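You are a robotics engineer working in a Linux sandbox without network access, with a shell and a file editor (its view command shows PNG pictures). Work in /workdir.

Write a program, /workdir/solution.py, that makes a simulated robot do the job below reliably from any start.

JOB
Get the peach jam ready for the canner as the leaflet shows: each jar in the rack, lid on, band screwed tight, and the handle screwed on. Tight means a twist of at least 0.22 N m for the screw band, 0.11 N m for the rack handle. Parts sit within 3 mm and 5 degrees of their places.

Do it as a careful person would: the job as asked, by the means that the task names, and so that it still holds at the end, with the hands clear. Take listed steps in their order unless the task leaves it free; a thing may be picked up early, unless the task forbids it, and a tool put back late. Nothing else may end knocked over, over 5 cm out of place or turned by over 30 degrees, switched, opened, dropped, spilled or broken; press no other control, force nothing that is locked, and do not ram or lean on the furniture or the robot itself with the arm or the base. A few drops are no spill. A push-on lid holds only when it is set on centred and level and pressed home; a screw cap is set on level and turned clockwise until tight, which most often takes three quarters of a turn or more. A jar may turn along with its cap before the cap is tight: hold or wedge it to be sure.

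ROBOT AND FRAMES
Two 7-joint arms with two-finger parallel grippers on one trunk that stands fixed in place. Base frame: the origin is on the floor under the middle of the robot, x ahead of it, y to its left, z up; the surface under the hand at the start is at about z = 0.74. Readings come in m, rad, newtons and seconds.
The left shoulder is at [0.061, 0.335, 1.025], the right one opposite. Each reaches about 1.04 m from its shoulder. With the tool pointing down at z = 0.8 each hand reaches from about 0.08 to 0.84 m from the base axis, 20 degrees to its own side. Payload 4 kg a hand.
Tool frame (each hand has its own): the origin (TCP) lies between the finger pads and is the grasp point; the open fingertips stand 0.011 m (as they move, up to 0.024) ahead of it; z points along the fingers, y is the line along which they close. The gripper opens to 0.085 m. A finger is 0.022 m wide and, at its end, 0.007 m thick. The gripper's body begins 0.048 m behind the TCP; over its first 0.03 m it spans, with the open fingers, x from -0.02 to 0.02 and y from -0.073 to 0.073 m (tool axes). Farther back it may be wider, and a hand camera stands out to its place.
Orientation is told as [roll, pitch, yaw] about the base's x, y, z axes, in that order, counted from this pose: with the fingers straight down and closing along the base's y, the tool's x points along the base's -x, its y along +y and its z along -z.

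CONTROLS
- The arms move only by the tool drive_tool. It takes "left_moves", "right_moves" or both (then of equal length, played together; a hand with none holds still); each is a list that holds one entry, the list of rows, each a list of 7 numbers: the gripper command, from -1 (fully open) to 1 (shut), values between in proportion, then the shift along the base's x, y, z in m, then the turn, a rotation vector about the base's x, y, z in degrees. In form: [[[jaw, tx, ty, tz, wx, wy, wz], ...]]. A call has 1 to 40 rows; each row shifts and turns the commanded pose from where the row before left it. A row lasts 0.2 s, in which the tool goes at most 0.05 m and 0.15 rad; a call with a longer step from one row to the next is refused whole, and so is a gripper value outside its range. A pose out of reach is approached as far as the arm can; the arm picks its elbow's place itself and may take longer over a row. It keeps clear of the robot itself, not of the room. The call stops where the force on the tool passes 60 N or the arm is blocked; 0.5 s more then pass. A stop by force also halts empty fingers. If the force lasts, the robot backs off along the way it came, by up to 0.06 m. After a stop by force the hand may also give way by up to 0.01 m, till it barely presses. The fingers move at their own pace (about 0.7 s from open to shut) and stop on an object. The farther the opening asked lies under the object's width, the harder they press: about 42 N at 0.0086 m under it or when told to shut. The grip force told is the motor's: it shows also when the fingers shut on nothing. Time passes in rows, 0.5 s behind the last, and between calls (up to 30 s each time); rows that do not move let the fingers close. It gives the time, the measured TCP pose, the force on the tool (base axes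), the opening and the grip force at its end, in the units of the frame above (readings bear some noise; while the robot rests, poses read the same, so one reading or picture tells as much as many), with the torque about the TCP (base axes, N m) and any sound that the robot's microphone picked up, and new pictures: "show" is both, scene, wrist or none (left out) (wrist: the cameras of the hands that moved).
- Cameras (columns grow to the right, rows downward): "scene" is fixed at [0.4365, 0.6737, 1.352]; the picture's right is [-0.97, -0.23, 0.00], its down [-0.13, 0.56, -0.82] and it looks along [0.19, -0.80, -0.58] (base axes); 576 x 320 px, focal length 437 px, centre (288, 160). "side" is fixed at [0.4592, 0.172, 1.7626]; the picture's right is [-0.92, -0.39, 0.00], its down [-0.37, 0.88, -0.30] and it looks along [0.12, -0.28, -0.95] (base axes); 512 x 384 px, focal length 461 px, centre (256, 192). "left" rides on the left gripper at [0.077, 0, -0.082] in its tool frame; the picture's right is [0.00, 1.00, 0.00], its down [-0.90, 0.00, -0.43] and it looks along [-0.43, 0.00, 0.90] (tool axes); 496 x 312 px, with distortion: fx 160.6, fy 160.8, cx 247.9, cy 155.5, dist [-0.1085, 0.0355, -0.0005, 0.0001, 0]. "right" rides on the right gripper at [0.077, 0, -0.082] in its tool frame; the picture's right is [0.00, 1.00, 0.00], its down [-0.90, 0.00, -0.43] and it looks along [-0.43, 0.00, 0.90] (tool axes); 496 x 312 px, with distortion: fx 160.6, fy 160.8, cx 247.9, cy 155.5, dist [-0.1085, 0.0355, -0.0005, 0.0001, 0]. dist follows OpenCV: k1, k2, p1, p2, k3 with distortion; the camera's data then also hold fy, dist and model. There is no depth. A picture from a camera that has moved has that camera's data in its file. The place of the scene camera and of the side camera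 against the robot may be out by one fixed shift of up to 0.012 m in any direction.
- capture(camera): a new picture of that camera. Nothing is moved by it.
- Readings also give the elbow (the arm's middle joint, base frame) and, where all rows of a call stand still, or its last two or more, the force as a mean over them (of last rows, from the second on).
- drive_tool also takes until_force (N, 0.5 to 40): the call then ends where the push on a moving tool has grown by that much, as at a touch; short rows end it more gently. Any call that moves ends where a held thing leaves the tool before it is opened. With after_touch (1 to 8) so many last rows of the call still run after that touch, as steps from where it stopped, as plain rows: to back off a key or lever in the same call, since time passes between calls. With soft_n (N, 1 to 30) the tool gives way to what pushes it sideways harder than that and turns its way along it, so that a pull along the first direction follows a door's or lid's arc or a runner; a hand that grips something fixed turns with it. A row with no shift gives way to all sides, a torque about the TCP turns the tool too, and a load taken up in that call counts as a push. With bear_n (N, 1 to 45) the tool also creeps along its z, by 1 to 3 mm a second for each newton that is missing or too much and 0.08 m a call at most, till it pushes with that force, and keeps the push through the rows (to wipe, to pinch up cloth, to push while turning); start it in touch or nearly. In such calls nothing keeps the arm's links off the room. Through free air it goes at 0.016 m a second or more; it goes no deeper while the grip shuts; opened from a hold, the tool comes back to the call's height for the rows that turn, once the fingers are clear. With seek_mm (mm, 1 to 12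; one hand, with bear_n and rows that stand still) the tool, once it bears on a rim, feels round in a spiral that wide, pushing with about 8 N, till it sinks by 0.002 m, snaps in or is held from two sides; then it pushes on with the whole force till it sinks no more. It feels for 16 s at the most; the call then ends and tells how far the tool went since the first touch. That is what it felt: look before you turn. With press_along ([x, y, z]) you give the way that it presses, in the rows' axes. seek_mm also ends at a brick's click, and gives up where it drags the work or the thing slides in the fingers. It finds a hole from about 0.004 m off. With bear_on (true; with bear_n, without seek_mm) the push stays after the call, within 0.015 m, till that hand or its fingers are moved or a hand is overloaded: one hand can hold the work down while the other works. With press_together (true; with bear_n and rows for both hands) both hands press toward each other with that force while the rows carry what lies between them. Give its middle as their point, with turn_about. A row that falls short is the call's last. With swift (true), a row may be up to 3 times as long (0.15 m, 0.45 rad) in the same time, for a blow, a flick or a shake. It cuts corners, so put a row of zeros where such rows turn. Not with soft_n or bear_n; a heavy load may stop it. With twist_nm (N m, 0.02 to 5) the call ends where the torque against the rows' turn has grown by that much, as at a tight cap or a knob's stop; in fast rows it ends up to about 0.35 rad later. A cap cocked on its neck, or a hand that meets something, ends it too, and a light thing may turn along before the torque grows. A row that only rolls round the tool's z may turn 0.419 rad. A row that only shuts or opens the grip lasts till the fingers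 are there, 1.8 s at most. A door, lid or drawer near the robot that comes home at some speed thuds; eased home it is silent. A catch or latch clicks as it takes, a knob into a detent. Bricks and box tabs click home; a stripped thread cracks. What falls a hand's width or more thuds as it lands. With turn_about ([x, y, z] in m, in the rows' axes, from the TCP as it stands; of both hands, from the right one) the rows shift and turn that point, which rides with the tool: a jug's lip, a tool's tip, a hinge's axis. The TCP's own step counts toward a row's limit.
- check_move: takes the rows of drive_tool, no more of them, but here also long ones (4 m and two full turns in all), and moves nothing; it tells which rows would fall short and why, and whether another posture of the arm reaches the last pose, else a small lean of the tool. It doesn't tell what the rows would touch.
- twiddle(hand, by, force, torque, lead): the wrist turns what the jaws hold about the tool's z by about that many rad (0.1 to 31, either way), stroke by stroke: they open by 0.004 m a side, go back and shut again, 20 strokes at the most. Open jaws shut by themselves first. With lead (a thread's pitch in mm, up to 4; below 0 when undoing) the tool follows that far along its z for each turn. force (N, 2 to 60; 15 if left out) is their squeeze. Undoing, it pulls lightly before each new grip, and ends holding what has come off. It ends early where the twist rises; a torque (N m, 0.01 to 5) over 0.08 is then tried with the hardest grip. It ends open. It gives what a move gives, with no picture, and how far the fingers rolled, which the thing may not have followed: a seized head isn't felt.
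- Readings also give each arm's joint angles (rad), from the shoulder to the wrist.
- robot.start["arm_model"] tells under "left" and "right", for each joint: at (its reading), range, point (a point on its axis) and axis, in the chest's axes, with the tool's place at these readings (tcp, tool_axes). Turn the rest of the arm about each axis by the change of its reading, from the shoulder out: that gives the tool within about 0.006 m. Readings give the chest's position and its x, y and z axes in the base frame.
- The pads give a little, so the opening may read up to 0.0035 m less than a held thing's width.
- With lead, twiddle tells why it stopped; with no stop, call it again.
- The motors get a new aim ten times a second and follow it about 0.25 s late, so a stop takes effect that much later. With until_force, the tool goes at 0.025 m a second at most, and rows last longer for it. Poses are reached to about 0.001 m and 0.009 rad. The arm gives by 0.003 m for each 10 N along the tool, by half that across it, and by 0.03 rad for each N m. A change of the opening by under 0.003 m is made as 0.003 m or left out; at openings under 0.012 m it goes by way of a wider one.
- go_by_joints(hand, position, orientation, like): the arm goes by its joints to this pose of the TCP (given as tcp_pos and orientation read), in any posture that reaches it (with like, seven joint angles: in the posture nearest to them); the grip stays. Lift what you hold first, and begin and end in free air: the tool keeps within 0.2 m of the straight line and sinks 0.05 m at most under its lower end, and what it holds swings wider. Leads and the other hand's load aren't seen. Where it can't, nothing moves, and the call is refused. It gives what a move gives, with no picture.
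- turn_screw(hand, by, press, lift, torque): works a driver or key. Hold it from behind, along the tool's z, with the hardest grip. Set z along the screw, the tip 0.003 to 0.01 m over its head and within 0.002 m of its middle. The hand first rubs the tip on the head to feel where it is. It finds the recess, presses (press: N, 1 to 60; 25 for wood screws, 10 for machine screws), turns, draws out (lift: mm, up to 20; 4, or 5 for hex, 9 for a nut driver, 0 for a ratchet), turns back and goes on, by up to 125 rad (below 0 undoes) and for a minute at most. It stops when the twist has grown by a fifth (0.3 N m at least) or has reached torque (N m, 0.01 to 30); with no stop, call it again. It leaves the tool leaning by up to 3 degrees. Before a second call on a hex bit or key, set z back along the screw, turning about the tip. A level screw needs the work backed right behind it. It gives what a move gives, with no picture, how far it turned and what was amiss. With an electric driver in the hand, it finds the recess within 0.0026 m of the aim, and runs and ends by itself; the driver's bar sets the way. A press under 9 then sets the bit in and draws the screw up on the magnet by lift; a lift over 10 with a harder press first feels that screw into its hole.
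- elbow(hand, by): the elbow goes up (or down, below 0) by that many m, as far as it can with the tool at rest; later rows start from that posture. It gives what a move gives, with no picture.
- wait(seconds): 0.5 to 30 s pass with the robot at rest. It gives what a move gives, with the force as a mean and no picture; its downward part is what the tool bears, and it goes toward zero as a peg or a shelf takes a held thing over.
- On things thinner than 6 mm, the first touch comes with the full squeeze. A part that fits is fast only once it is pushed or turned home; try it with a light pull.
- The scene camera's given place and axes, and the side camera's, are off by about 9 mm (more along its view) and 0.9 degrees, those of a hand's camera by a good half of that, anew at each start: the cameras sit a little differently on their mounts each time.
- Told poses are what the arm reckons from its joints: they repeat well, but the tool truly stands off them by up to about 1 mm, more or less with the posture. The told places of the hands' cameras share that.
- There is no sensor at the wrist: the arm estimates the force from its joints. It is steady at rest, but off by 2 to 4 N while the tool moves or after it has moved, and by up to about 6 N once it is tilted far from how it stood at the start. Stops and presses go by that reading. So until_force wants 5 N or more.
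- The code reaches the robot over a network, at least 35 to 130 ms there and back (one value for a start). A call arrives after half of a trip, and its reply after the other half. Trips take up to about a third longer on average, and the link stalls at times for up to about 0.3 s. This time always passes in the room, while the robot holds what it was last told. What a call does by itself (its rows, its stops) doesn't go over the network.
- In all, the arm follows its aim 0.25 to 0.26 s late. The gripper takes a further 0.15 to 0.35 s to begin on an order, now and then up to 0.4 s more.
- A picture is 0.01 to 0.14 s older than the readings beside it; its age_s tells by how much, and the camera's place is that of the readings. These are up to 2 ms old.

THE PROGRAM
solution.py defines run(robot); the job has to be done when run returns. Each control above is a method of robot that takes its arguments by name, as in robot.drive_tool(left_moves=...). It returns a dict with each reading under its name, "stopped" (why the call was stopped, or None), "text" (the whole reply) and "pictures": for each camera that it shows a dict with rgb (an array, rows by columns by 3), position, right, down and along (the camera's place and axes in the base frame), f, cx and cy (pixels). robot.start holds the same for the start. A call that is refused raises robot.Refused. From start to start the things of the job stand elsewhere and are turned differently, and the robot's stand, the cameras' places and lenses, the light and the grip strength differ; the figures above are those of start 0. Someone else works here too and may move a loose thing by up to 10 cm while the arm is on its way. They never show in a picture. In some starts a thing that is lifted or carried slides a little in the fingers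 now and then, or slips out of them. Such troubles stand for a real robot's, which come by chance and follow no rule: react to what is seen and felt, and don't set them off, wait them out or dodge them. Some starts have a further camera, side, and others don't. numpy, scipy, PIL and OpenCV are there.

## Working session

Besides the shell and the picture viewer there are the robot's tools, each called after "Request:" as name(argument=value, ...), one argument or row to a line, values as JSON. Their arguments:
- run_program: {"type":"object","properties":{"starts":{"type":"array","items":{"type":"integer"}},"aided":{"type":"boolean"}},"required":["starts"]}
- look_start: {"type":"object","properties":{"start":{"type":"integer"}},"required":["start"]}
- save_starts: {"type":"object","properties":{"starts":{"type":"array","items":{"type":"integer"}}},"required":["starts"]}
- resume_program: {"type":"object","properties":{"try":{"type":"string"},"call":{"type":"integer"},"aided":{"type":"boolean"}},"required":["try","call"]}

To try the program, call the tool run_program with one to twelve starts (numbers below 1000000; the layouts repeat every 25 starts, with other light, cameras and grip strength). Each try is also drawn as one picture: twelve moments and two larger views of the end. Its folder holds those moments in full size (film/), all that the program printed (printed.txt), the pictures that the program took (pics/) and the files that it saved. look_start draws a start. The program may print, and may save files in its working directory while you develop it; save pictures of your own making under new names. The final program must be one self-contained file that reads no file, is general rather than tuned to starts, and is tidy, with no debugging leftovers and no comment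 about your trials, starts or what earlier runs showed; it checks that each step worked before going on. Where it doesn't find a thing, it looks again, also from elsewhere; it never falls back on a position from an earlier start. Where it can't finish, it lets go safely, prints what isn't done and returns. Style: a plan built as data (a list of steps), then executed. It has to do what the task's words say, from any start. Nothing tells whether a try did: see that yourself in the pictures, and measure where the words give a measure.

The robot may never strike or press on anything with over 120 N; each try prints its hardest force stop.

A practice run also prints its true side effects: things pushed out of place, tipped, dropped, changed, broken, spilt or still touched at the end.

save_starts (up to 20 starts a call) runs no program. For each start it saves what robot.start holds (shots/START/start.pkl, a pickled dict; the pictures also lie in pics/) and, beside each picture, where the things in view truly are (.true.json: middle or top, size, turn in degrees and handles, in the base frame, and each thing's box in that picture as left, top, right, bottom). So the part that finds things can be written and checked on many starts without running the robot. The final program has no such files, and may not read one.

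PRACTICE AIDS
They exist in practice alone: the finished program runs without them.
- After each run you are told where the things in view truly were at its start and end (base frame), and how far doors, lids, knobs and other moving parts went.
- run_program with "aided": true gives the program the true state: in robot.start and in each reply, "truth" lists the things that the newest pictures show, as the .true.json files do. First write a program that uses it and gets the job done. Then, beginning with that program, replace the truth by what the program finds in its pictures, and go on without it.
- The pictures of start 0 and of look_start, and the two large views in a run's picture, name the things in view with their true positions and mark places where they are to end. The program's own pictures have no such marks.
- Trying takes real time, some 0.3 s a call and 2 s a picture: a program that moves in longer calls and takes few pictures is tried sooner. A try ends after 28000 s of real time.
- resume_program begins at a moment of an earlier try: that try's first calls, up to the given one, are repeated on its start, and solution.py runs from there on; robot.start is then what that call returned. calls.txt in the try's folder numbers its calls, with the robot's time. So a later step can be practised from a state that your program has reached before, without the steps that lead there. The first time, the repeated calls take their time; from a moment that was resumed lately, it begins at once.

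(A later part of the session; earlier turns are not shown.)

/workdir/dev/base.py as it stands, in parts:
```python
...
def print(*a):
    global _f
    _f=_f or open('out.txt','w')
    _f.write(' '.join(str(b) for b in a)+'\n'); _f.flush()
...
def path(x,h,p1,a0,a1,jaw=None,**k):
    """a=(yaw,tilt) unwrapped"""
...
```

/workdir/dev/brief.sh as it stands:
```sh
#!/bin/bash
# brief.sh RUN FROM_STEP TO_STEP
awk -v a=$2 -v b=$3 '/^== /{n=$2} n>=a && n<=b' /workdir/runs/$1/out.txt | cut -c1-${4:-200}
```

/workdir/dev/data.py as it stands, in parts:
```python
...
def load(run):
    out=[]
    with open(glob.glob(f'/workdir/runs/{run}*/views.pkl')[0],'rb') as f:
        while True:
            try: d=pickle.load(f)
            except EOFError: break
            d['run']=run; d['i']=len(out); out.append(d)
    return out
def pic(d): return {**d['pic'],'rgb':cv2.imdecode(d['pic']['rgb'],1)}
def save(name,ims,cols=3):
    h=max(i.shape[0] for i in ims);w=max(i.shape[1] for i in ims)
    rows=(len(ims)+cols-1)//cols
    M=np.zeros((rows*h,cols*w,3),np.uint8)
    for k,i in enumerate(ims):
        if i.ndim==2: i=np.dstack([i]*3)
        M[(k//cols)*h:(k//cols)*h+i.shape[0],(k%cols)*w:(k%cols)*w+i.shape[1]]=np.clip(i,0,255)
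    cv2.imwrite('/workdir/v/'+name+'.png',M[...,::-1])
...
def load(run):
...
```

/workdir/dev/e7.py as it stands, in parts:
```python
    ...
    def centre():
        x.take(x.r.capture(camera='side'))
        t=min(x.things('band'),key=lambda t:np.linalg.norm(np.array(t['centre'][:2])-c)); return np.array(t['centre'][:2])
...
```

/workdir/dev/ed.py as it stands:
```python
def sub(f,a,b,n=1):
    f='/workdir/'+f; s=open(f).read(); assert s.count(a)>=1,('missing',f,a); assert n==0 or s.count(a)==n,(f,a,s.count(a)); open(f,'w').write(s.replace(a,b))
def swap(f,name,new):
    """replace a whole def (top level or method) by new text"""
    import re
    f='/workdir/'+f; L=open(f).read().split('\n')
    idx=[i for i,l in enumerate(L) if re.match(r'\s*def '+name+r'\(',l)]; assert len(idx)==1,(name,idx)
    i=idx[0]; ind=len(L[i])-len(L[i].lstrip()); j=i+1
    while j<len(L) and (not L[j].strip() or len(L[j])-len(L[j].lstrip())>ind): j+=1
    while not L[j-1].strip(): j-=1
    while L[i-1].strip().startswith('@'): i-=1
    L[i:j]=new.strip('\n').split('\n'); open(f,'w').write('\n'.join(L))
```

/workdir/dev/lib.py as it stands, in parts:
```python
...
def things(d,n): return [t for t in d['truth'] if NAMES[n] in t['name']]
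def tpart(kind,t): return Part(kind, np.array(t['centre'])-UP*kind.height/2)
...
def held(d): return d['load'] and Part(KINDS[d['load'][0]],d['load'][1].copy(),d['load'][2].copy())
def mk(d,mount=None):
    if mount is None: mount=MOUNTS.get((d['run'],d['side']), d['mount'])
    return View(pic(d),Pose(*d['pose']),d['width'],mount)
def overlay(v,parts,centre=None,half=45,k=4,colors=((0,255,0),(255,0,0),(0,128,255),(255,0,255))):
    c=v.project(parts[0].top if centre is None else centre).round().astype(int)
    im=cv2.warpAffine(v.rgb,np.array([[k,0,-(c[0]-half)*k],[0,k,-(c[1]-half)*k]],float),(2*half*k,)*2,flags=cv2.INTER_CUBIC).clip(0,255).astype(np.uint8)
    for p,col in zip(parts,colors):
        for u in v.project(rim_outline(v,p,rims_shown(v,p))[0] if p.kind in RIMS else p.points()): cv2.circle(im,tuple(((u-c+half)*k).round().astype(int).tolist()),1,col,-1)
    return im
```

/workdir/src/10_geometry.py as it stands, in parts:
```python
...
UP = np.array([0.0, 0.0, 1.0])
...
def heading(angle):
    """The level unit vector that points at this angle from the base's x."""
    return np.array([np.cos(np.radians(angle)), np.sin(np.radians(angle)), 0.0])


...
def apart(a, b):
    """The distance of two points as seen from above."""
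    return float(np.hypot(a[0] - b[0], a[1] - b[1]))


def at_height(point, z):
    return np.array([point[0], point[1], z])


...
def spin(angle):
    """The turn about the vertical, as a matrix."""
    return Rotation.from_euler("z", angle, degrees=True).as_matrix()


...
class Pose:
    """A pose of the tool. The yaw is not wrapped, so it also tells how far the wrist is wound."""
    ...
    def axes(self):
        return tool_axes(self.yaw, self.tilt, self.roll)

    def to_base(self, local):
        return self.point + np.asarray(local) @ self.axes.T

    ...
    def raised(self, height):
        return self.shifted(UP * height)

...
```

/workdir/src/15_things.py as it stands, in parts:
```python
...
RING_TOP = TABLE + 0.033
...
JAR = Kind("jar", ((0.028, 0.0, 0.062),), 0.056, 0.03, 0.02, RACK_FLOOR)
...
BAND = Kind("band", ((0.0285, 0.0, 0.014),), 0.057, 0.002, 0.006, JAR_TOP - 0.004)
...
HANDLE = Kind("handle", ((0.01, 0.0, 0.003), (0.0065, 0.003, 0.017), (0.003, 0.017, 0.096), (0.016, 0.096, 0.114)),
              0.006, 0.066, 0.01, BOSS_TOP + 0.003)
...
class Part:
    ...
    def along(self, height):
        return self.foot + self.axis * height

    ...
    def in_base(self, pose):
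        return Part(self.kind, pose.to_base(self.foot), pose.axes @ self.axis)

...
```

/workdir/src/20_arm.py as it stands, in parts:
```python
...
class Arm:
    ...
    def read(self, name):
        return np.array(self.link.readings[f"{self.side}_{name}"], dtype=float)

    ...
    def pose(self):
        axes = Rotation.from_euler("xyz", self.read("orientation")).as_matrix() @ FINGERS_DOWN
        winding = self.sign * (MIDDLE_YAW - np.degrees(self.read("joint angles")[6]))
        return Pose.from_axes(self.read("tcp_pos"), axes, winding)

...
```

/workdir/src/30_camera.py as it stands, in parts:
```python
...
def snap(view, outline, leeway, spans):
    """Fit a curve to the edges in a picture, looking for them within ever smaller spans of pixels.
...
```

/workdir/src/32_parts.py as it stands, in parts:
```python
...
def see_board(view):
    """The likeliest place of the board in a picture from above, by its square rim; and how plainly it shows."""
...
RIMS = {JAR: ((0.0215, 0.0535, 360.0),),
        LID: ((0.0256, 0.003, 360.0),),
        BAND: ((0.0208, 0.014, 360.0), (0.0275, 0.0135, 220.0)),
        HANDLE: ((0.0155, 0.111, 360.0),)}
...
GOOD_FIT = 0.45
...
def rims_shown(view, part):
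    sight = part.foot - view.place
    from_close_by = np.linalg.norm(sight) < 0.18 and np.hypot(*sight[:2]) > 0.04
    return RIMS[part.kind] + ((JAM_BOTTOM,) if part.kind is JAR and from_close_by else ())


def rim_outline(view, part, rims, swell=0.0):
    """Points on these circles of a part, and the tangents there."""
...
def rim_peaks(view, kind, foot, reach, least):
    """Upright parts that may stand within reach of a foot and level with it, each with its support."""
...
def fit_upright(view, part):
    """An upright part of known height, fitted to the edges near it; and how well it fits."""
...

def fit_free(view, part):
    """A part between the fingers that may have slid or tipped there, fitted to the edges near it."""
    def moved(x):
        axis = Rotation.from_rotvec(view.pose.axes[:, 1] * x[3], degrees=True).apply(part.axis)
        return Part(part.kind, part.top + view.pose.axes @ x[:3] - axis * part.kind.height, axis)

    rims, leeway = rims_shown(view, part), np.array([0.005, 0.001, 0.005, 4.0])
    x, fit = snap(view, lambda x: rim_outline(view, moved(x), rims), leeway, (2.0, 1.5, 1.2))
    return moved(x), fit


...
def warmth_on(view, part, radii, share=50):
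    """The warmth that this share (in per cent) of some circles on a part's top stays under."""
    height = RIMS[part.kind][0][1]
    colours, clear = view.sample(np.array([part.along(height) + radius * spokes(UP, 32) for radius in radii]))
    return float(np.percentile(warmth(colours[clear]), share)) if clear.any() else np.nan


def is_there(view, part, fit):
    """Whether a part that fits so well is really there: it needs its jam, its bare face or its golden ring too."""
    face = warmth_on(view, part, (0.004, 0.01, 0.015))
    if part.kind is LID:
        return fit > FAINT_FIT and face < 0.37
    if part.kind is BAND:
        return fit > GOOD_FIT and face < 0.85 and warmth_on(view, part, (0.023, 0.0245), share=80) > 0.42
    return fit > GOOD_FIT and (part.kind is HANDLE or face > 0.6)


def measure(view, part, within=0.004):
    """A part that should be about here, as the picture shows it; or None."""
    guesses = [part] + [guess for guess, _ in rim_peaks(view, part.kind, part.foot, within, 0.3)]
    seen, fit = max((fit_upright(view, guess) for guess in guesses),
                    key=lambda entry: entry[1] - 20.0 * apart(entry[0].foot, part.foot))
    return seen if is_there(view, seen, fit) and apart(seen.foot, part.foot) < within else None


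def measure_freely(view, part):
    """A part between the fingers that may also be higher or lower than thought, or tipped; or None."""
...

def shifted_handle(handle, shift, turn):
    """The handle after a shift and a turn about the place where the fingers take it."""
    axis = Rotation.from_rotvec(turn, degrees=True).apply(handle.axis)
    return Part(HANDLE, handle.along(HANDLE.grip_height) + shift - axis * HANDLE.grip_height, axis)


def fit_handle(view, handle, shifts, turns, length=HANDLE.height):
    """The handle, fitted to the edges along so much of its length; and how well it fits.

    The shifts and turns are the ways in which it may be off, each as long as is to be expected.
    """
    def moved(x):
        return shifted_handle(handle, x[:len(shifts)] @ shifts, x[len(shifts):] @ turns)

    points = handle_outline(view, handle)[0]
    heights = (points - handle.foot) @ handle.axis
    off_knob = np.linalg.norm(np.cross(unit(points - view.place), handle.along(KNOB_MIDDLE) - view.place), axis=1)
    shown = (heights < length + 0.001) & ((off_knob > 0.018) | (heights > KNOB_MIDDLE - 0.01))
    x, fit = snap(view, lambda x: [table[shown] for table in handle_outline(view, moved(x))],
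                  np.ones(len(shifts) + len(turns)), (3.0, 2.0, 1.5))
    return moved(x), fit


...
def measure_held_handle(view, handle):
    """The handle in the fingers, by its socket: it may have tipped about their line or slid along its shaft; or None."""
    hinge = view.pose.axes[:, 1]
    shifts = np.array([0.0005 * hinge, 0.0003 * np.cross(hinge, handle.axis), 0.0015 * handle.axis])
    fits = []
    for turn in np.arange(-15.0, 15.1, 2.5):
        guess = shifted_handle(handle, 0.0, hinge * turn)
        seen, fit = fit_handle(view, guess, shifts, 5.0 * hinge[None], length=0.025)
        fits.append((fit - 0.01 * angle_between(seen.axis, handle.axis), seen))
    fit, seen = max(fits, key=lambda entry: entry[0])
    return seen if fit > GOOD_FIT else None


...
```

```bash
cd /workdir/dev && cat > t25.py <<'EOF'
# true movement of held parts in the level tool frame between the pick picture and later pictures
from lib import *
runs=[os.path.basename(r) for r in sorted(glob.glob('/workdir/runs/02[47]_*'))]
rel=[]
for r in runs:
    D=load(r); ref=None
    for d in D:
        tag=d['tag'].split('<'); P=Pose(*d['pose'])
        if tag[0]=='pick':
            ref=None
            c=[(apart(t['centre'],P.point),n,t) for n in ('jar','lid','band') for t in things(d,n)]
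            if c:
                _,n,t=min(c,key=lambda e:e[0]); ref=(n,(np.array(t['centre'])-P.point)@P.axes); lid=None
        elif d['load'] and ref and d['load'][0]==ref[0] and tag[0] in ('line_up','look_from') and things(d,ref[0]):
            exp=P.to_base(ref[1]); t=min(things(d,ref[0]),key=lambda t:np.linalg.norm(t['centre']-exp))
            dv=(np.array(t['centre'])-exp)@spin(P.yaw)*1000
            if np.linalg.norm(dv)<40 and (abs(dv[0])>1.8 or abs(dv[2])>1.8 or t['tilt']>2): print(r,d['i'],tag[0],ref[0],dv.round(1),t['tilt'],round(P.tilt))
            if tag[0]=='line_up' and ref[0] in('band','lid'):
                under='lid' if ref[0]=='band' else 'jar'
                u=[x for x in things(d,under) if apart(x['centre'],t['centre'])<0.01]
                if u: rel.append((ref[0],r,d['i'],P.tilt,*((np.array(t['centre'])-u[0]['centre'])@spin(P.yaw)*1000)[:2]))
for n in ('lid','band'):
    R=np.array([x[3:] for x in rel if x[0]==n]); print(n,len(R),'true offset at line_up',R[:,1:].mean(0).round(2),R[:,1:].std(0).round(2))
EOF
python3 t25.py
```

```text
024_start1 28 look_from jar [ 0.5  0.5 -4.8] 0 -9
024_start2 26 look_from jar [-0.2  0.6  0.6] 3 -13
027_start17 25 line_up jar [-0.2 -0.3 -6.7] 0 -17
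027_start17 26 line_up jar [-0.1 -0.2 -7.3] 1 -16
027_start21 113 line_up band [-2.9  0.7  2.4] 2 0
027_start21 114 line_up band [-2.5  0.5  1.9] 1 -1
027_start21 116 line_up band [-2.6  0.   2.1] 1 -1
027_start4 22 line_up jar [-0.5 -0.2 -4.6] 1 0
027_start4 23 line_up jar [ 0.  -0.1 -4.6] 0 1
027_start4 76 look_from band [1.1 0.2 3.2] 0 -9
027_start4 77 line_up band [ 0.5 -0.5  3.4] 0 -9
027_start4 78 line_up band [0.6 0.5 3.4] 1 -8
027_start6 44 look_from lid [-0.3 -1.5 -6.3] 2 -9
027_start6 45 line_up lid [ 0.1 -0.9 -5.9] 2 -9
027_start6 46 line_up lid [-0.1 -1.6 -6.1] 0 -7
027_start6 60 look_from band [-0.1  1.9  3.4] 2 -17
027_start6 61 line_up band [0.2 2.3 3.1] 2 -17
027_start6 62 line_up band [0.6 1.  2.7] 2 -16
027_start6 69 line_up band [ 3.2 -0.7  6.8] 1 -17
027_start6 70 line_up band [ 2.8 -0.3  6.6] 0 -15
027_start6 72 line_up band [ 2.8 -1.   6.7] 1 -15
027_start8 60 line_up lid [-0.1 -0.9 -1.2] 4 -4
027_start8 65 look_from band [0.5 1.4 2.4] 0 -17
027_start8 66 line_up band [0.3 1.3 2.4] 1 -17
027_start8 67 line_up band [0.2 1.2 2.9] 1 -16
027_start9 40 line_up lid [-0.   1.5 -2.4] 1 -24
lid 46 true offset at line_up [ 0.24 -0.02] [0.72 0.73]
band 49 true offset at line_up [ 0.46 -0.1 ] [0.84 0.71]
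```

```bash
cd /workdir && grep -h -E -A3 '#(22|77) ' runs/027_start4/out.txt | grep -v == | cut -c1-170; echo; grep -h -E -B4 -A4 '#(45|61) ' runs/027_start6/out.txt | cut -c1-170; echo;  grep -h -E -B1 -A8 '#(67) ' runs/027_start6/out.txt | cut -c1-170; echo; grep -h -E -B3 -A4 '#(66) ' runs/027_start8/out.txt | cut -c1-170
```

```text
     measure_freely line_up #22 jar 0.76 shift [0.9 -0.1 -4.0] err [-1.6 0.4 0.1] lean 1/1
     measure_freely line_up #23 jar 0.73 shift [-0.1 -0.1 0.0] err [-1.2 0.2 0.1] lean 0/0
     feel lower short [-0.1] left [150.   1.   0.] F [0.3 1.6 0.8] w 0.0548
     measure set_down #24 jar 0.64 shift [0.6 0.2 0.0] err [-0.8 -0.0 0.0] lean 0/0
--
     measure_freely line_up #77 band 0.77 shift [-0.1 0.1 3.9] err [-0.1 -0.8 0.4] lean 1/0
     exact line_up right [-0.4 0.7 0.3]0.1 [0.6 0.1 -0.4]0.1 [0.1 -0.9 0.8]0.1 [-0.3 0.4 -0.7]0.4 j [ 0.8  1.   0.3  0.9 -0.1  1.3 -1.5]
     measure_freely line_up #78 band 0.74 shift [-0.1 0.1 0.0] err [0.7 -0.2 0.3] lean 0/1
     feel lower short [-0.1] right [-230.   -8.    0.] F [1.3 0.3 2.3] w 0.0564

     measure pick #42 lid 0.40 shift [-0.2 1.2 0.0] err [0.4 1.3 0.0] lean 0/0
     measure_freely pick #43 lid 0.69 shift [0.3 -1.2 0.0] err [0.6 0.1 0.0] lean 0/0
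     take right [587.6 -171.9 761.0] [-170.   -9.   -0.] w 0.0501
     measure see_seat #44 jar 0.89 shift [0.6 -0.6 0.0] err [0.1 -0.1 0.0] lean 0/0
     measure_freely line_up #45 lid 0.83 shift [0.5 0.4 -4.4] err [1.0 1.1 1.1] lean 2/2
     measure_freely line_up #46 lid 0.83 shift [0.1 -0.0 0.0] err [0.9 0.2 1.2] lean 0/0
     feel lower short [0.9] right [-170.   -7.    0.] F [0.8 0.8 1.6] w 0.0501
     measure set_down #47 lid 0.67 shift [-1.3 0.6 0.0] err [-0.2 0.6 -0.0] lean 0/0
== 13 set the near left lid in its place call 179 t 250.6 cpu 40
--
     measure_freely pick #59 band 0.77 shift [0.1 0.0 0.0] err [0.8 -0.4 0.0] lean 0/0
     take right [510.8 -287.4 740.0] [-170.  -17.    0.] w 0.0564
     measure see_seat #60 lid 0.81 shift [0.5 -0.0 0.0] err [1.3 0.5 -0.0] lean 0/0
     exact line_up right [-0.3 0.0 0.7]0.3 [0.5 -0.6 -0.5]0.2 [-0.4 0.9 0.4]0.2 [0.3 -0.3 -0.2]0.4 j [ 0.7  1.1  0.4  0.6 -0.3  1.1 -0.3]
     measure_freely line_up #61 band 0.77 shift [0.4 0.0 4.2] err [1.1 1.3 1.1] lean 0/2
     measure_freely line_up #62 band 0.73 shift [-0.0 -0.0 0.0] err [1.8 -0.0 1.4] lean 0/2
     feel lower short [0.9] right [-170.  -17.    0.] F [ 0.6 -0.1  1.3] w 0.0561
     lower True short [0.5] F [-1.8 -0.9  7.8]
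     measure set_down #63 band 0.75 shift [1.3 0.5 0.0] err [1.6 -0.0 1.0] lean 0/0

     measure pick #66 band 0.81 shift [0.3 -0.3 0.0] err [1.1 -0.2 0.0] lean 0/0
     measure_freely pick #67 band 0.81 shift [-0.3 0.0 0.0] err [0.8 -0.1 0.0] lean 0/0
     take right [739.8 -340.1 748.0] [-240.  -17.    0.] w 0.0567
     measure see_seat #68 lid 0.54 shift [0.5 0.0 0.0] err [0.9 0.5 -0.0] lean 0/0
     measure_freely line_up #69 band 0.79 shift [-1.0 0.5 7.0] err [1.5 -0.5 0.3] lean 1/1
     exact line_up right [0.1 -1.1 1.0]0.2 [0.2 -0.5 -1.2]0.4 [-0.0 1.5 0.5]0.3 [-0.4 -0.6 0.6]0.2 j [ 0.7  1.2  0.7  0.6 -0.4  1.3 -0.9]
     measure_freely line_up #70 band 0.73 shift [0.0 -0.1 0.0] err [1.6 -0.2 0.6] lean 0/0
     feel lower short [6.8] right [-210.  -16.   -0.] F [0.  1.4 1.2] w 0.0567
     measure lower #71 band 0.40 NONE, prior err [0.9 -1.5 -6.0] lean 0/1
     lower False short [6.4] F [-0.7  1.2  7.5]

     measure_freely pick #64 band 0.82 shift [-0.0 -0.1 0.0] err [1.9 0.9 0.0] lean 0/0
     take right [494.9 -305.1 740.0] [-140.  -17.    0.] w 0.0568
     measure see_seat #65 lid 0.69 shift [0.1 0.4 0.0] err [0.9 2.3 -0.0] lean 0/0
     measure_freely line_up #66 band 0.66 shift [0.1 0.4 3.4] err [1.2 2.4 1.4] lean 0/1
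     exact line_up right [-0.4 0.3 -0.5]0.4 [0.7 0.1 0.2]0.2 [-1.0 -0.1 0.6]0.1 [0.5 0.0 -1.1]0.2 j [ 0.7  1.2  0.2  0.6 -0.2  1.1  0.1]
     measure_freely line_up #67 band 0.72 shift [0.0 -0.0 0.0] err [1.3 2.3 0.9] lean 0/1
     feel lower short [0.7] right [-140.  -17.    0.] F [0.3 0.9 2.7] w 0.0568
     lower True short [0.6] F [-1.5 -1.1  7.7]
```

```bash
cd /workdir && dev/brief.sh 027_start16 23 27 200; python3 - <<'EOF'
import re,glob,numpy as np
for f in sorted(glob.glob('/workdir/runs/027_*/out.txt')):
    step=''
    for l in open(f):
        if l.startswith('=='): step=l.split()[1]
        m=re.search(r' j \[(.*?)\]',l)
        if m:
            j=np.array(m.group(1).split(),float)
            if len(j)==7 and (abs(j[2])>1.1 or j[5]<0.1 or abs(j[4])>1.2) and '16' not in f: print(f[14:25],step,l.split()[:3],j)
EOF
grep -h 'out of reach' runs/027_start{4,5,6,8,9,11,12,14,17,20,21}/out.txt | cut -c1-170 | head; grep -h -E 'take (right|left)' runs/027_*/out.txt | grep -E 'w 0.0[01]'
```

```text
== 23 lay the handle ready call 438 t 710.5 cpu 58
     measure locate_handle #87 handle 0.97 shift [0.1 0.1 0.0] err [0.2 0.4 0.0] lean 0/0
     locate_handle see_handle #87 handle  shift [0.1 0.1 0.0] err [0.2 0.4 0.0] lean 0/0
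== 24 tighten the far right band call 440 t 714.9 cpu 58
     plan_tightening right [-252.   44.    0.] [296.  30.   0.]
     twist True [-0.01  0.14  0.21  0.4   0.39  0.59] [0.   0.27 0.29 0.35 0.45 0.62] fN 41.4 151.0 rel 214.0 rack -94.0
== 25 tighten the near right band call 463 t 749.9 cpu 59
     plan_tightening right [-300.   44.    0.] [248.  30.   0.]
     exact reach_round left [-0.8 0.4 -0.2]0.2 [0.0 -0.1 -0.6]0.4 [-0.1 0.0 1.0]0.1 [-0.1 -0.1 -0.5]0.1 j [ 0.1  0.9  0.   1.2 -0.5  1.2 -1.1]
     twist True [0.04 0.28 0.38 0.64 0.71] [0.   0.23 0.4  0.52 0.68] fN 42.5 151.0 rel 104.0 rack -94.0
== 26 tighten the near left band call 486 t 784.6 cpu 59
     plan_tightening left [288.  44.   0.] [-244.   30.    0.]
     twist True [0.18 0.18 0.4  0.52] [0.   0.27 0.49 0.52] fN 42.8 150.0 rel 175.0 rack -94.0
== 27 tighten the far left band call 507 t 818.0 cpu 60
     plan_tightening left [270.  44.   0.] [-262.   36.    0.]
     twist True [-0.01  0.26  0.67  0.82] [0.   0.23 0.37 0.51] fN 42.9 153.0 rel 183.0 rack -94.0
027_start14 25 ['exact', 'reach_round', 'right'] [ 0.3  0.8 -0.2  1.8 -2.1  0.3 -0.5]
027_start17 28 ['exact', 'reach_round', 'right'] [-0.3  0.7 -0.2  2.  -0.  -0.3  0.2]
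027_start21 25 ['exact', 'reach_round', 'right'] [ 0.3  0.7 -0.   2.2 -2.5  0.6 -0.2]
027_start21 27 ['exact', 'reach_round', 'right'] [-0.1  1.1 -1.   1.4 -2.3 -0.7  0.2]
027_start6/ 25 ['exact', 'reach_round', 'right'] [-0.   0.8 -0.3  1.8 -1.5  0.3 -0.8]
027_start9/ 25 ['exact', 'reach_round', 'right'] [-0.2  1.1 -1.   1.8 -1.1 -0.4 -1.2]
     take right [820.5 -307.6 749.8] [-271.    3.  -10.] w 0.0067
     take right [689.9 -225.3 757.9] [-182.  -37.   -0.] w 0.0067
     take right [763.2 -466.5 749.9] [-178.    0.   -8.] w 0.0163
     take right [723.0 -393.7 757.9] [-180.  -37.    0.] w 0.0069
     take right [630.0 -74.7 750.2] [-41.   8.  -0.] w 0.0068
     take right [692.9 -325.7 758.1] [-180.  -37.    0.] w 0.0068
     take right [703.4 -63.6 749.9] [-79.   3.  -0.] w 0.0067
     take right [632.6 -287.2 757.8] [-160.  -37.   -0.] w 0.0067
     take right [813.6 -263.0 750.2] [-159.  -12.   -0.] w 0.0068
     take right [642.3 -330.0 758.0] [-180.  -37.    0.] w 0.0068
     take right [652.6 -376.5 757.9] [-72.   0.  -1.] w 0.0159
     take right [599.7 -283.2 758.0] [-47.   3.   0.] w 0.0068
     take right [693.7 -330.6 758.0] [-179.  -36.   -0.] w 0.0069
     take right [594.6 -297.8 750.2] [-290.    7.    0.] w 0.0068
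     take right [643.3 -228.8 757.8] [-181.  -37.   -0.] w 0.0068
     take right [811.3 -293.6 750.3] [-297.    0.    8.] w 0.0199
     take right [700.1 -224.8 757.9] [-180.  -36.   -0.] w 0.0066
```

```bash
cd /workdir/dev && cat > t26.py <<'EOF'
from lib import *
import sys
for r in sys.argv[1:]:
    D=load(r); ims=[]
    for d in D:
        if 'survey' in d['tag'] and np.abs(d['mount']).sum()>0 and d['i']<62:
            v=mk(d,d['mount']); b,pl=see_board(v); t=things(d,'board')
            ok=t and apart(b.centre,t[0]['centre'])<0.006
            if pl>0.4 or ok: print(r,d['i'],d['side'],b.centre.round(2),round(pl,2),'OK' if ok else 'FALSE')
            if pl>0.7: ims.append(pic(d)['rgb'])
    save('a',ims[:6],2)
EOF
python3 t26.py 027_start21; python3 - <<'EOF'
import pickle,numpy as np
np.set_printoptions(precision=3,suppress=True)
d=pickle.load(open('/workdir/shots/0/start.pkl','rb'))
m=d['arm_model']
for s in ('left','right'):
    print(s, {k:v for k,v in m[s].items() if k!='joints'} if isinstance(m[s],dict) else None)
    for j in (m[s]['joints'] if isinstance(m[s],dict) else m[s]): print(j)
EOF
```

```text
027_start21 11 right [ 0.57 -0.25  0.75] 0.0 OK
027_start21 12 right [ 0.57 -0.25  0.75] 0.71 OK
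027_start21 14 left [0.63 0.03 0.75] 0.58 FALSE
027_start21 15 left [0.76 0.71 0.75] 0.74 FALSE
027_start21 16 right [ 0.57 -0.25  0.75] 0.9 OK
027_start21 17 right [ 0.56 -0.25  0.75] 0.9 OK
027_start21 21 right [ 0.57 -0.25  0.75] 0.9 OK
027_start21 24 right [ 0.57 -0.25  0.75] 0.94 OK
027_start21 49 left [0.63 0.03 0.75] 0.52 FALSE
027_start21 50 left [0.63 0.03 0.75] 0.59 FALSE
027_start21 51 right [ 0.57 -0.25  0.75] 0.0 OK
027_start21 52 right [ 0.57 -0.25  0.75] 0.7 OK
027_start21 53 right [ 0.57 -0.25  0.75] 0.9 OK
027_start21 54 left [0.76 0.71 0.75] 0.76 FALSE
027_start21 56 right [ 0.57 -0.25  0.75] 0.91 OK
027_start21 60 right [ 0.57 -0.25  0.75] 0.92 OK
027_start21 61 right [ 0.56 -0.25  0.75] 0.94 OK
left {'at': [0.2447, 0.42534, -0.4749, 1.42401, 0.19443, 1.33849, 2.41519], 'range': [[-3.05433, 3.05433], [-2.19911, 2.19911], [-3.05433, 3.05433], [0.03491, 2.53073], [-3.05433, 3.05433], [-2.04204, 2.04204], [-3.05433, 3.05433]], 'point': [[0.06, 0.33, -0.1284], [0.0613, 0.3352, 0.0], [0.1471, 0.3204, 0.1916], [0.2274, 0.2945, 0.3845], [0.3748, 0.1546, 0.3378], [0.4517, 0.0859, 0.3134], [0.4515, 0.0856, 0.146]], 'axis': [[0.0, 0.0, -1.0], [0.2423, 0.9702, 0.0], [0.4004, -0.1, 0.9109], [0.6196, 0.7619, -0.1887], [0.7264, -0.6477, -0.2298], [0.6654, 0.7465, -0.0007], [-0.0002, -0.0008, -1.0]], 'slides': [False, False, False, False, False, False, False], 'tcp': [0.4515, 0.0855, 0.0039], 'tool_axes': [[-1.0, 0.0017, 0.0002], [0.0017, 1.0, -0.0008], [-0.0002, -0.0008, -1.0]]}Traceback (most recent call last):
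  File "<stdin>", line 7, in <module>
KeyError: 'joints'
```

View /workdir/v/a.png

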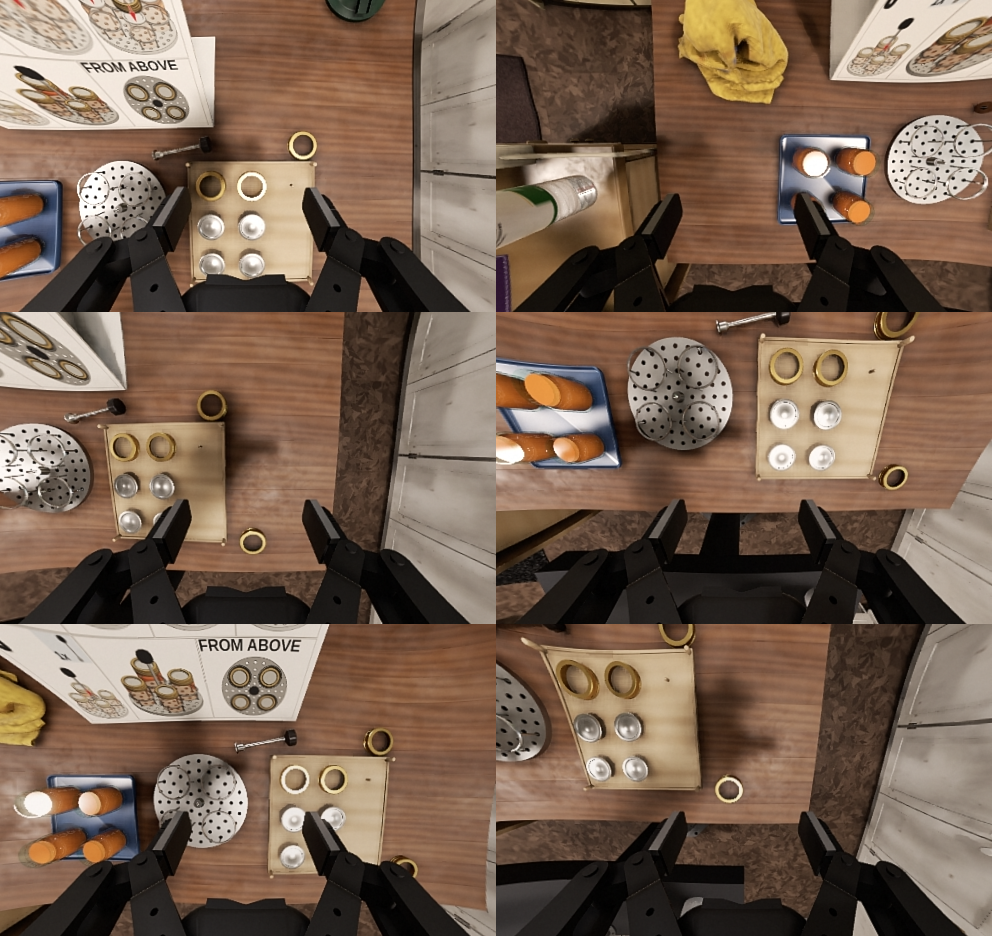

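```bash
cd /workdir/dev && cat > t27.py <<'EOF'
from lib import *
def tipped(part, x):
    axis = Rotation.from_rotvec([x[3], x[4], 0.0], degrees=True).apply(part.axis)
    return Part(part.kind, part.top + x[:3] - axis * part.kind.height, axis)
def fit_tipped(view, part):
    rims, leeway = RIMS[part.kind], np.array([0.005, 0.005, 0.001, 8.0, 8.0])
    x, fit = snap(view, lambda x: rim_outline(view, tipped(part, x), rims), leeway, (2.0, 1.5, 1.2))
    return tipped(part, x), fit
runs=[os.path.basename(r) for r in sorted(glob.glob('/workdir/runs/02[347]_*'))]
rows=[]
for r in runs:
    for d in load(r):
        tag=d['tag'].split('<')
        if not (tag[0] in('set_down','lower') or 'see_band' in tag or 'review' in tag): continue
        v=mk(d,d['mount'])
        B=[t for t in things(d,'band') if 0.81<t['centre'][2]<0.822 and apart(t['centre'],v.pose.point)<0.025]
        if not B: continue
        t=B[0]; p=Part(BAND,at_height(t['centre'],BAND.seat))
        t0=time.time()
        up,f0=fit_upright(v,measure(v,p,within=0.004) or p)
        fits=[fit_tipped(v,tipped(up,np.array([0,0,0,*(12*heading(a))[:2]]))) for a in range(0,360,60)]+[fit_tipped(v,up)]
        b,f=max(fits,key=lambda e:e[1])
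        rows.append((t['tilt'],f0,f,b.lean))
        if t['tilt']>2 or b.lean>5 and f>f0+0.03: print(r,d['i'],tag[:2],'tilt',t['tilt'],'upright %.2f best %.2f lean %.0f'%(f0,f,b.lean),'%.2fs'%(time.time()-t0))
R=np.array(rows); L=R[R[:,0]<=2]; print(len(L),np.percentile(L[:,3],[50,90,99,100]),np.percentile(L[:,1],[0,1,10,50]))
EOF
python3 t27.py
```

```text
023_start13 64 ['set_down', 'put'] tilt 0 upright 0.30 best 0.44 lean 12 0.57s
023_start13 69 ['set_down', 'put'] tilt 0 upright 0.25 best 0.49 lean 11 0.44s
023_start13 74 ['set_down', 'put'] tilt 0 upright 0.27 best 0.51 lean 15 0.40s
023_start20 64 ['set_down', 'put'] tilt 0 upright 0.29 best 0.36 lean 5 0.37s
023_start20 69 ['set_down', 'put'] tilt 0 upright 0.26 best 0.41 lean 15 0.49s
023_start20 79 ['set_down', 'put'] tilt 0 upright 0.27 best 0.35 lean 14 0.36s
023_start20 84 ['set_down', 'put'] tilt 0 upright 0.34 best 0.40 lean 14 0.43s
023_start22 64 ['set_down', 'put'] tilt 0 upright 0.27 best 0.38 lean 15 0.40s
023_start22 69 ['set_down', 'put'] tilt 0 upright 0.40 best 0.44 lean 12 0.33s
023_start22 74 ['set_down', 'put'] tilt 0 upright 0.23 best 0.40 lean 14 0.63s
023_start22 79 ['set_down', 'put'] tilt 0 upright 0.27 best 0.37 lean 15 0.43s
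023_start7 67 ['set_down', 'put'] tilt 0 upright 0.34 best 0.37 lean 10 0.31s
023_start7 77 ['set_down', 'put'] tilt 0 upright 0.29 best 0.36 lean 24 0.38s
024_start0 80 ['look_from', 'see_band'] tilt 0 upright 0.74 best 0.81 lean 5 0.31s
027_start21 112 ['lower', 'g'] tilt 12 upright 0.45 best 0.57 lean 10 0.39s
027_start21 115 ['lower', 'g'] tilt 0 upright 0.33 best 0.61 lean 9 0.42s
027_start21 117 ['lower', 'g'] tilt 10 upright 0.44 best 0.58 lean 14 0.36s
027_start5 94 ['lower', 'g'] tilt 3 upright 0.57 best 0.92 lean 3 0.39s
027_start5 95 ['set_down', 'fill'] tilt 14 upright 0.44 best 0.70 lean 13 0.51s
027_start5 96 ['set_down', 'fill'] tilt 14 upright 0.66 best 0.74 lean 15 0.37s
027_start5 97 ['look_from', 'see_band'] tilt 14 upright 0.58 best 0.67 lean 5 0.36s
027_start8 110 ['set_down', 'fill'] tilt 0 upright 0.75 best 0.78 lean 6 0.41s
136 [ 1.      7.0803 14.7006 24.1285] [0.2336 0.2576 0.3406 0.7828]
```

```bash
cd /workdir && cp -r src src_bak27 && python3 - <<'EOF'
import sys; sys.path.insert(0,'dev')
from ed import sub, swap
F='src/32_parts.py'
swap(F,'fit_free','''def nudged(part, pivot, shift, turn):
    """The part after a shift, and a turn about the point at this height on its axis."""
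    axis = Rotation.from_rotvec(turn, degrees=True).apply(part.axis)
    return Part(part.kind, part.along(pivot) + shift - axis * pivot, axis)


def fit_free(view, part, shifts, turns):
    """A part that may have slid or tipped, fitted to the edges near it; and how well it fits.

    The shifts and turns are the ways in which it may be off, each as long as is to be expected.
    """
    def moved(x):
        return nudged(part, part.kind.height, x[:len(shifts)] @ shifts, x[len(shifts):] @ turns)

    rims, leeway = rims_shown(view, part), np.ones(len(shifts) + len(turns))
    x, fit = snap(view, lambda x: rim_outline(view, moved(x), rims), leeway, (2.0, 1.5, 1.2))
    return moved(x), fit
''')
swap(F,'measure_freely','''def measure_freely(view, part, leeway):
    """A part between the fingers that may be higher or lower than thought, or tipped, or aside by about leeway."""
    def merit(seen, fit):
        shift = (seen.top - part.top) / [leeway, leeway, 0.005]
        return fit + 0.12 * (seen is steady) - 0.05 * np.linalg.norm(shift)

    steady, steady_fit = fit_upright(view, part)
    hinge, guesses = view.pose.axes[:, 1], [steady]
    if merit(steady, steady_fit) < 0.72:
        for rise in (0.0, -0.004, 0.004, -0.008, 0.008, -0.012):
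            guesses += [guess for guess, _ in rim_peaks(view, part.kind, part.foot + UP * rise, 0.015, 0.3)
                        if abs((guess.foot - part.foot) @ hinge) < 0.003][:2]
    shifts = np.array([0.005 * np.cross(hinge, UP), 0.001 * hinge, 0.005 * UP])
    fits = [(steady, steady_fit)] + [fit_free(view, guess, shifts, 4.0 * hinge[None]) for guess in guesses]
    return max((entry for entry in fits if entry[1] > GOOD_FIT), key=lambda entry: merit(*entry), default=[None])[0]


def is_askew(view, band):
    """Whether a band that was measured as level fits the picture better with one side raised."""
    guesses = [nudged(band, BAND.height, 0.0, 12.0 * heading(angle)) for angle in range(0, 360, 60)]
    fits = [fit_free(view, guess, np.diag([0.005, 0.005, 0.001]), 8.0 * np.eye(3)[:2]) for guess in guesses]
    seen, fit = max(fits, key=lambda entry: entry[1])
    return seen.lean > 8.0 and fit > fit_upright(view, band)[1] + 0.05
''')
s=open(F).read()
a=s.index('def shifted_handle'); b=s.index('def fit_handle')
s=s[:a]+s[b:]
s=s.replace("return shifted_handle(handle, x[:len(shifts)] @ shifts, x[len(shifts):] @ turns)","return nudged(handle, HANDLE.grip_height, x[:len(shifts)] @ shifts, x[len(shifts):] @ turns)")
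s=s.replace("guess = shifted_handle(handle, 0.0, hinge * turn)","guess = nudged(handle, HANDLE.grip_height, 0.0, hinge * turn)")
s=s.replace('''    """The handle, fitted to the edges along so much of its length; and how well it fits.

    The shifts and turns are the ways in which it may be off, each as long as is to be expected.
    """''','''    """As fit_free, for the handle and the edges along so much of its length."""''')
s=s.replace('''        return fit > GOOD_FIT and face < 0.85 and warmth_on(view, part, (0.023, 0.0245), share=80) > 0.42''','''        over_jam = face > 0.6 and part.foot[2] > RING_TOP
        return fit > GOOD_FIT and not over_jam and warmth_on(view, part, (0.023, 0.0245), share=80) > 0.42''')
open(F,'w').write(s)
EOF
cd dev && cat > t28.py <<'EOF'
from lib import *
import sys
runs=[os.path.basename(r) for r in sorted(glob.glob('/workdir/runs/027_*'))]
E={}
for r in runs:
    for d in load(r):
        if not d['tag'].startswith('line_up'): continue
        v=mk(d,d['mount']); p=held(d).in_base(v.pose); T=things(d,p.kind.name)
        t=min(T,key=lambda t:np.linalg.norm(t['centre']-p.along(p.kind.height/2)))
        s=measure_freely(v,p,float(sys.argv[1]))
        e0=(p.along(p.kind.height/2)-t['centre'])@spin(v.pose.yaw)*1000
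        e=((s or p).along(p.kind.height/2)-t['centre'])@spin(v.pose.yaw)*1000
        E.setdefault(p.kind.name,[]).append([*e,*e0])
        if s is None or abs(e[2])>1.6 or np.hypot(*e[:2])>2.8: print(r,d['i'],p.kind.name,s is not None,e0.round(1),e.round(1),round((s or p).lean),t['tilt'])
for k,e in E.items(): print(k,len(e),np.mean(e,0).round(2),np.std(e,0).round(2))
EOF
time python3 t28.py 0.001
```

```text
027_start17 25 jar True [-0.5  0.8  5.8] [-0.3  0.7  5.8] 0 0
027_start17 26 jar True [-6.4  0.3  8. ] [-6.4  0.2  8. ] 0 1
027_start21 113 band True [ 2.2 -0.7 -2.4] [ 1.9 -0.6 -2.4] 0 2
027_start8 60 lid True [ 0.4 -2.3 -2.2] [ 0.6 -2.  -2.2] 0 4
027_start8 109 band True [-3.  -0.5  0.2] [-3.  -0.6  0.2] 0 0
027_start9 40 lid True [-1.1 -1.   2.1] [-1.2 -1.2  2.1] 0 1
jar 50 [ 0.36 -0.06  0.3   0.35 -0.13  0.38] [1.2  0.56 1.4  1.21 0.59 1.5 ]
lid 46 [-0.39 -0.24  0.1  -0.47 -0.18  0.24] [0.63 0.74 0.67 0.58 0.59 1.01]
band 49 [-0.84 -0.19  0.1  -0.87 -0.2  -0.28] [0.81 0.53 0.58 0.86 0.46 1.3 ]
real	0m17.398s
user	0m17.252s
sys	0m0.272s
```

```bash
cd /workdir && python3 - <<'EOF'
import sys; sys.path.insert(0,'dev')
from ed import sub, swap
F='src/32_parts.py'
sub(F,'''    if merit(steady, steady_fit) < 0.72:
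        for rise in (0.0, -0.004, 0.004, -0.008, 0.008, -0.012):
            guesses += [guess for guess, _ in rim_peaks(view, part.kind, part.foot + UP * rise, 0.015, 0.3)
                        if abs((guess.foot - part.foot) @ hinge) < 0.003][:2]
''','''    for rise in (0.0, -0.004, 0.004, -0.008, 0.008, -0.012):
        guesses += [guess for guess, _ in rim_peaks(view, part.kind, part.foot + UP * rise, 0.015, 0.3)
                    if abs((guess.foot - part.foot) @ hinge) < 0.003][:2]
''')
EOF
cd dev; time python3 t28.py 0.001; cat > t29.py <<'EOF'
from lib import *
d=load('027_start17')[25]; v=mk(d,d['mount']); p=held(d).in_base(v.pose)
t=min(things(d,'jar'),key=lambda t:np.linalg.norm(t['centre']-p.along(0.031))); T=tpart(JAR,t)
hinge=v.pose.axes[:,1]; shifts = np.array([0.005 * np.cross(hinge, UP), 0.001 * hinge, 0.005 * UP])
f=lambda s:((s.foot-T.foot)@spin(v.pose.yaw)*1000).round(1)
s,fit=fit_upright(v,p); print('steady',f(s),fit); s2,fit=fit_upright(v,T); print('true',f(s2),fit)
for rise in (0,-0.004,-0.008,-0.012):
    for g,sup in rim_peaks(v,JAR,p.foot+UP*rise,0.015,0.3)[:3]:
        q,fit=fit_free(v,g,shifts,4*hinge[None]); print(rise,f(g),round(sup,2),f(q),round(q.lean),round(fit,2))
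save('a',[overlay(v,[s],half=60),overlay(v,[s2],half=60)],2)
EOF
python3 t29.py
```

```text
027_start17 25 jar True [-0.5  0.8  5.8] [-0.3  0.7  5.8] 0 0
027_start17 26 jar True [-6.4  0.3  8. ] [-6.4  0.2  8. ] 0 1
027_start21 113 band True [ 2.2 -0.7 -2.4] [ 1.9 -0.6 -2.4] 0 2
027_start8 60 lid True [ 0.4 -2.3 -2.2] [ 0.6 -2.  -2.2] 0 4
027_start8 109 band True [-3.  -0.5  0.2] [-3.  -0.6  0.2] 0 0
027_start9 40 lid True [-1.1 -1.   2.1] [-1.2 -1.2  2.1] 0 1
jar 50 [ 0.36 -0.06  0.3   0.35 -0.13  0.38] [1.2  0.56 1.4  1.21 0.59 1.5 ]
lid 46 [-0.38 -0.24  0.09 -0.47 -0.18  0.24] [0.62 0.74 0.66 0.58 0.59 1.01]
band 49 [-0.84 -0.19  0.1  -0.87 -0.2  -0.28] [0.81 0.53 0.58 0.86 0.46 1.3 ]
steady [-0.4  0.7  5.8] 0.4792439530535442
true [-0.4  0.9  0. ] 0.6119489121711117
0 [-5.4  0.4  5.8] 0.79 [-7.1  0.4  7.6] 1 0.79
-0.004 [-2.3  1.3  1.8] 0.84 [-0.4  1.1  1.3] 2 0.6
-0.004 [-15.2  -0.5   1.8] 0.37 [-8.3 -0.3 -0.6] 8 0.35
-0.008 [ 0.3  0.9 -2.2] 0.77 [-0.5  1.  -1.2] 1 0.63
-0.008 [-7.   0.5 -2.2] 0.53 [-5.3  0.1 -1.4] 3 0.4
-0.012 [ 2.8  1.1 -6.2] 0.71 [-0.6  1.  -2.1] 2 0.61
-0.012 [-7.5  1.2 -6.2] 0.51 [-8.9  1.  -7.4] 1 0.37
real	1m28.006s
user	1m25.361s
sys	0m2.246s
```

View /workdir/v/a.png

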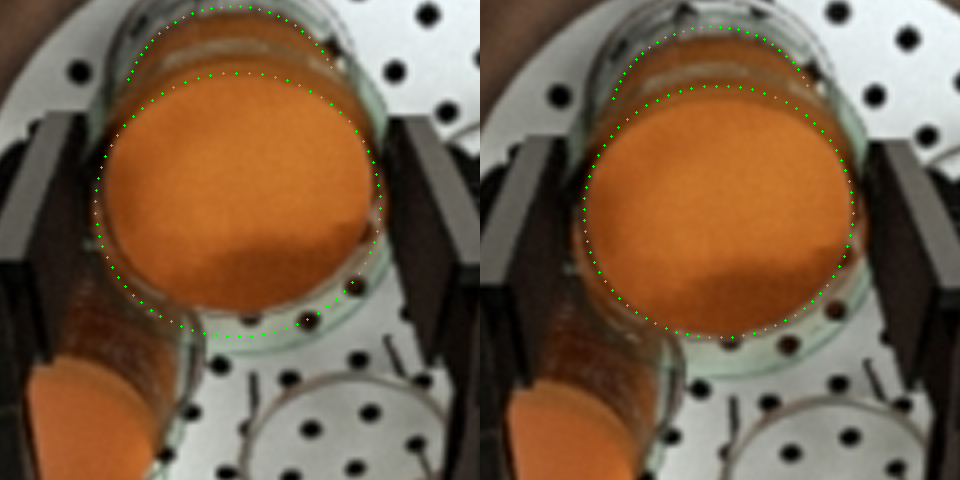

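```bash
cd /workdir && python3 - <<'EOF'
import sys; sys.path.insert(0,'dev')
from ed import sub, swap
F='src/32_parts.py'
sub(F,'''        shift = (seen.top - part.top) / [leeway, leeway, 0.005]
        return fit + 0.12 * (seen is steady) - 0.05 * np.linalg.norm(shift)''','''        shift = (seen.top - part.top) / [leeway, leeway, 0.008]
        return fit + 0.06 * (seen is steady) - 0.05 * np.linalg.norm(shift)''')
sub(F,'''    steady, steady_fit = fit_upright(view, part)
    hinge, guesses = view.pose.axes[:, 1], [steady]
    for rise in (0.0, -0.004, 0.004, -0.008, 0.008, -0.012):
''','''    steady, steady_fit = fit_upright(view, part)
    if merit(steady, steady_fit) > 0.85:
        return steady
    hinge, guesses = view.pose.axes[:, 1], [steady]
    for rise in (0.0, -0.004, 0.004, -0.008, 0.008, -0.012):
''')
EOF
cd dev; time python3 t28.py 0.0015
```

```text
027_start17 25 jar True [-0.5  0.8  5.8] [-6.3  0.4  7.6] 1 0
027_start17 26 jar True [-6.4  0.3  8. ] [-8.1  0.6 10. ] 3 1
027_start21 113 band True [ 2.2 -0.7 -2.4] [ 1.9 -0.6 -2.4] 0 2
027_start8 59 lid True [-1.3 -1.2  0.2] [ 0.6 -2.1 -2.5] 4 0
027_start8 60 lid True [ 0.4 -2.3 -2.2] [ 0.6 -2.  -2.2] 0 4
027_start8 109 band True [-3.  -0.5  0.2] [-3.  -0.6  0.2] 0 0
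027_start9 40 lid True [-1.1 -1.   2.1] [-1.2 -1.2  2.1] 0 1
jar 50 [ 0.17 -0.05  0.42  0.35 -0.13  0.38] [1.65 0.57 1.77 1.21 0.59 1.5 ]
lid 46 [-0.35 -0.25  0.03 -0.47 -0.18  0.24] [0.63 0.76 0.76 0.58 0.59 1.01]
band 49 [-0.86 -0.19  0.13 -0.87 -0.2  -0.28] [0.8  0.53 0.58 0.86 0.46 1.3 ]
real	1m10.243s
user	1m6.914s
sys	0m1.876s
```

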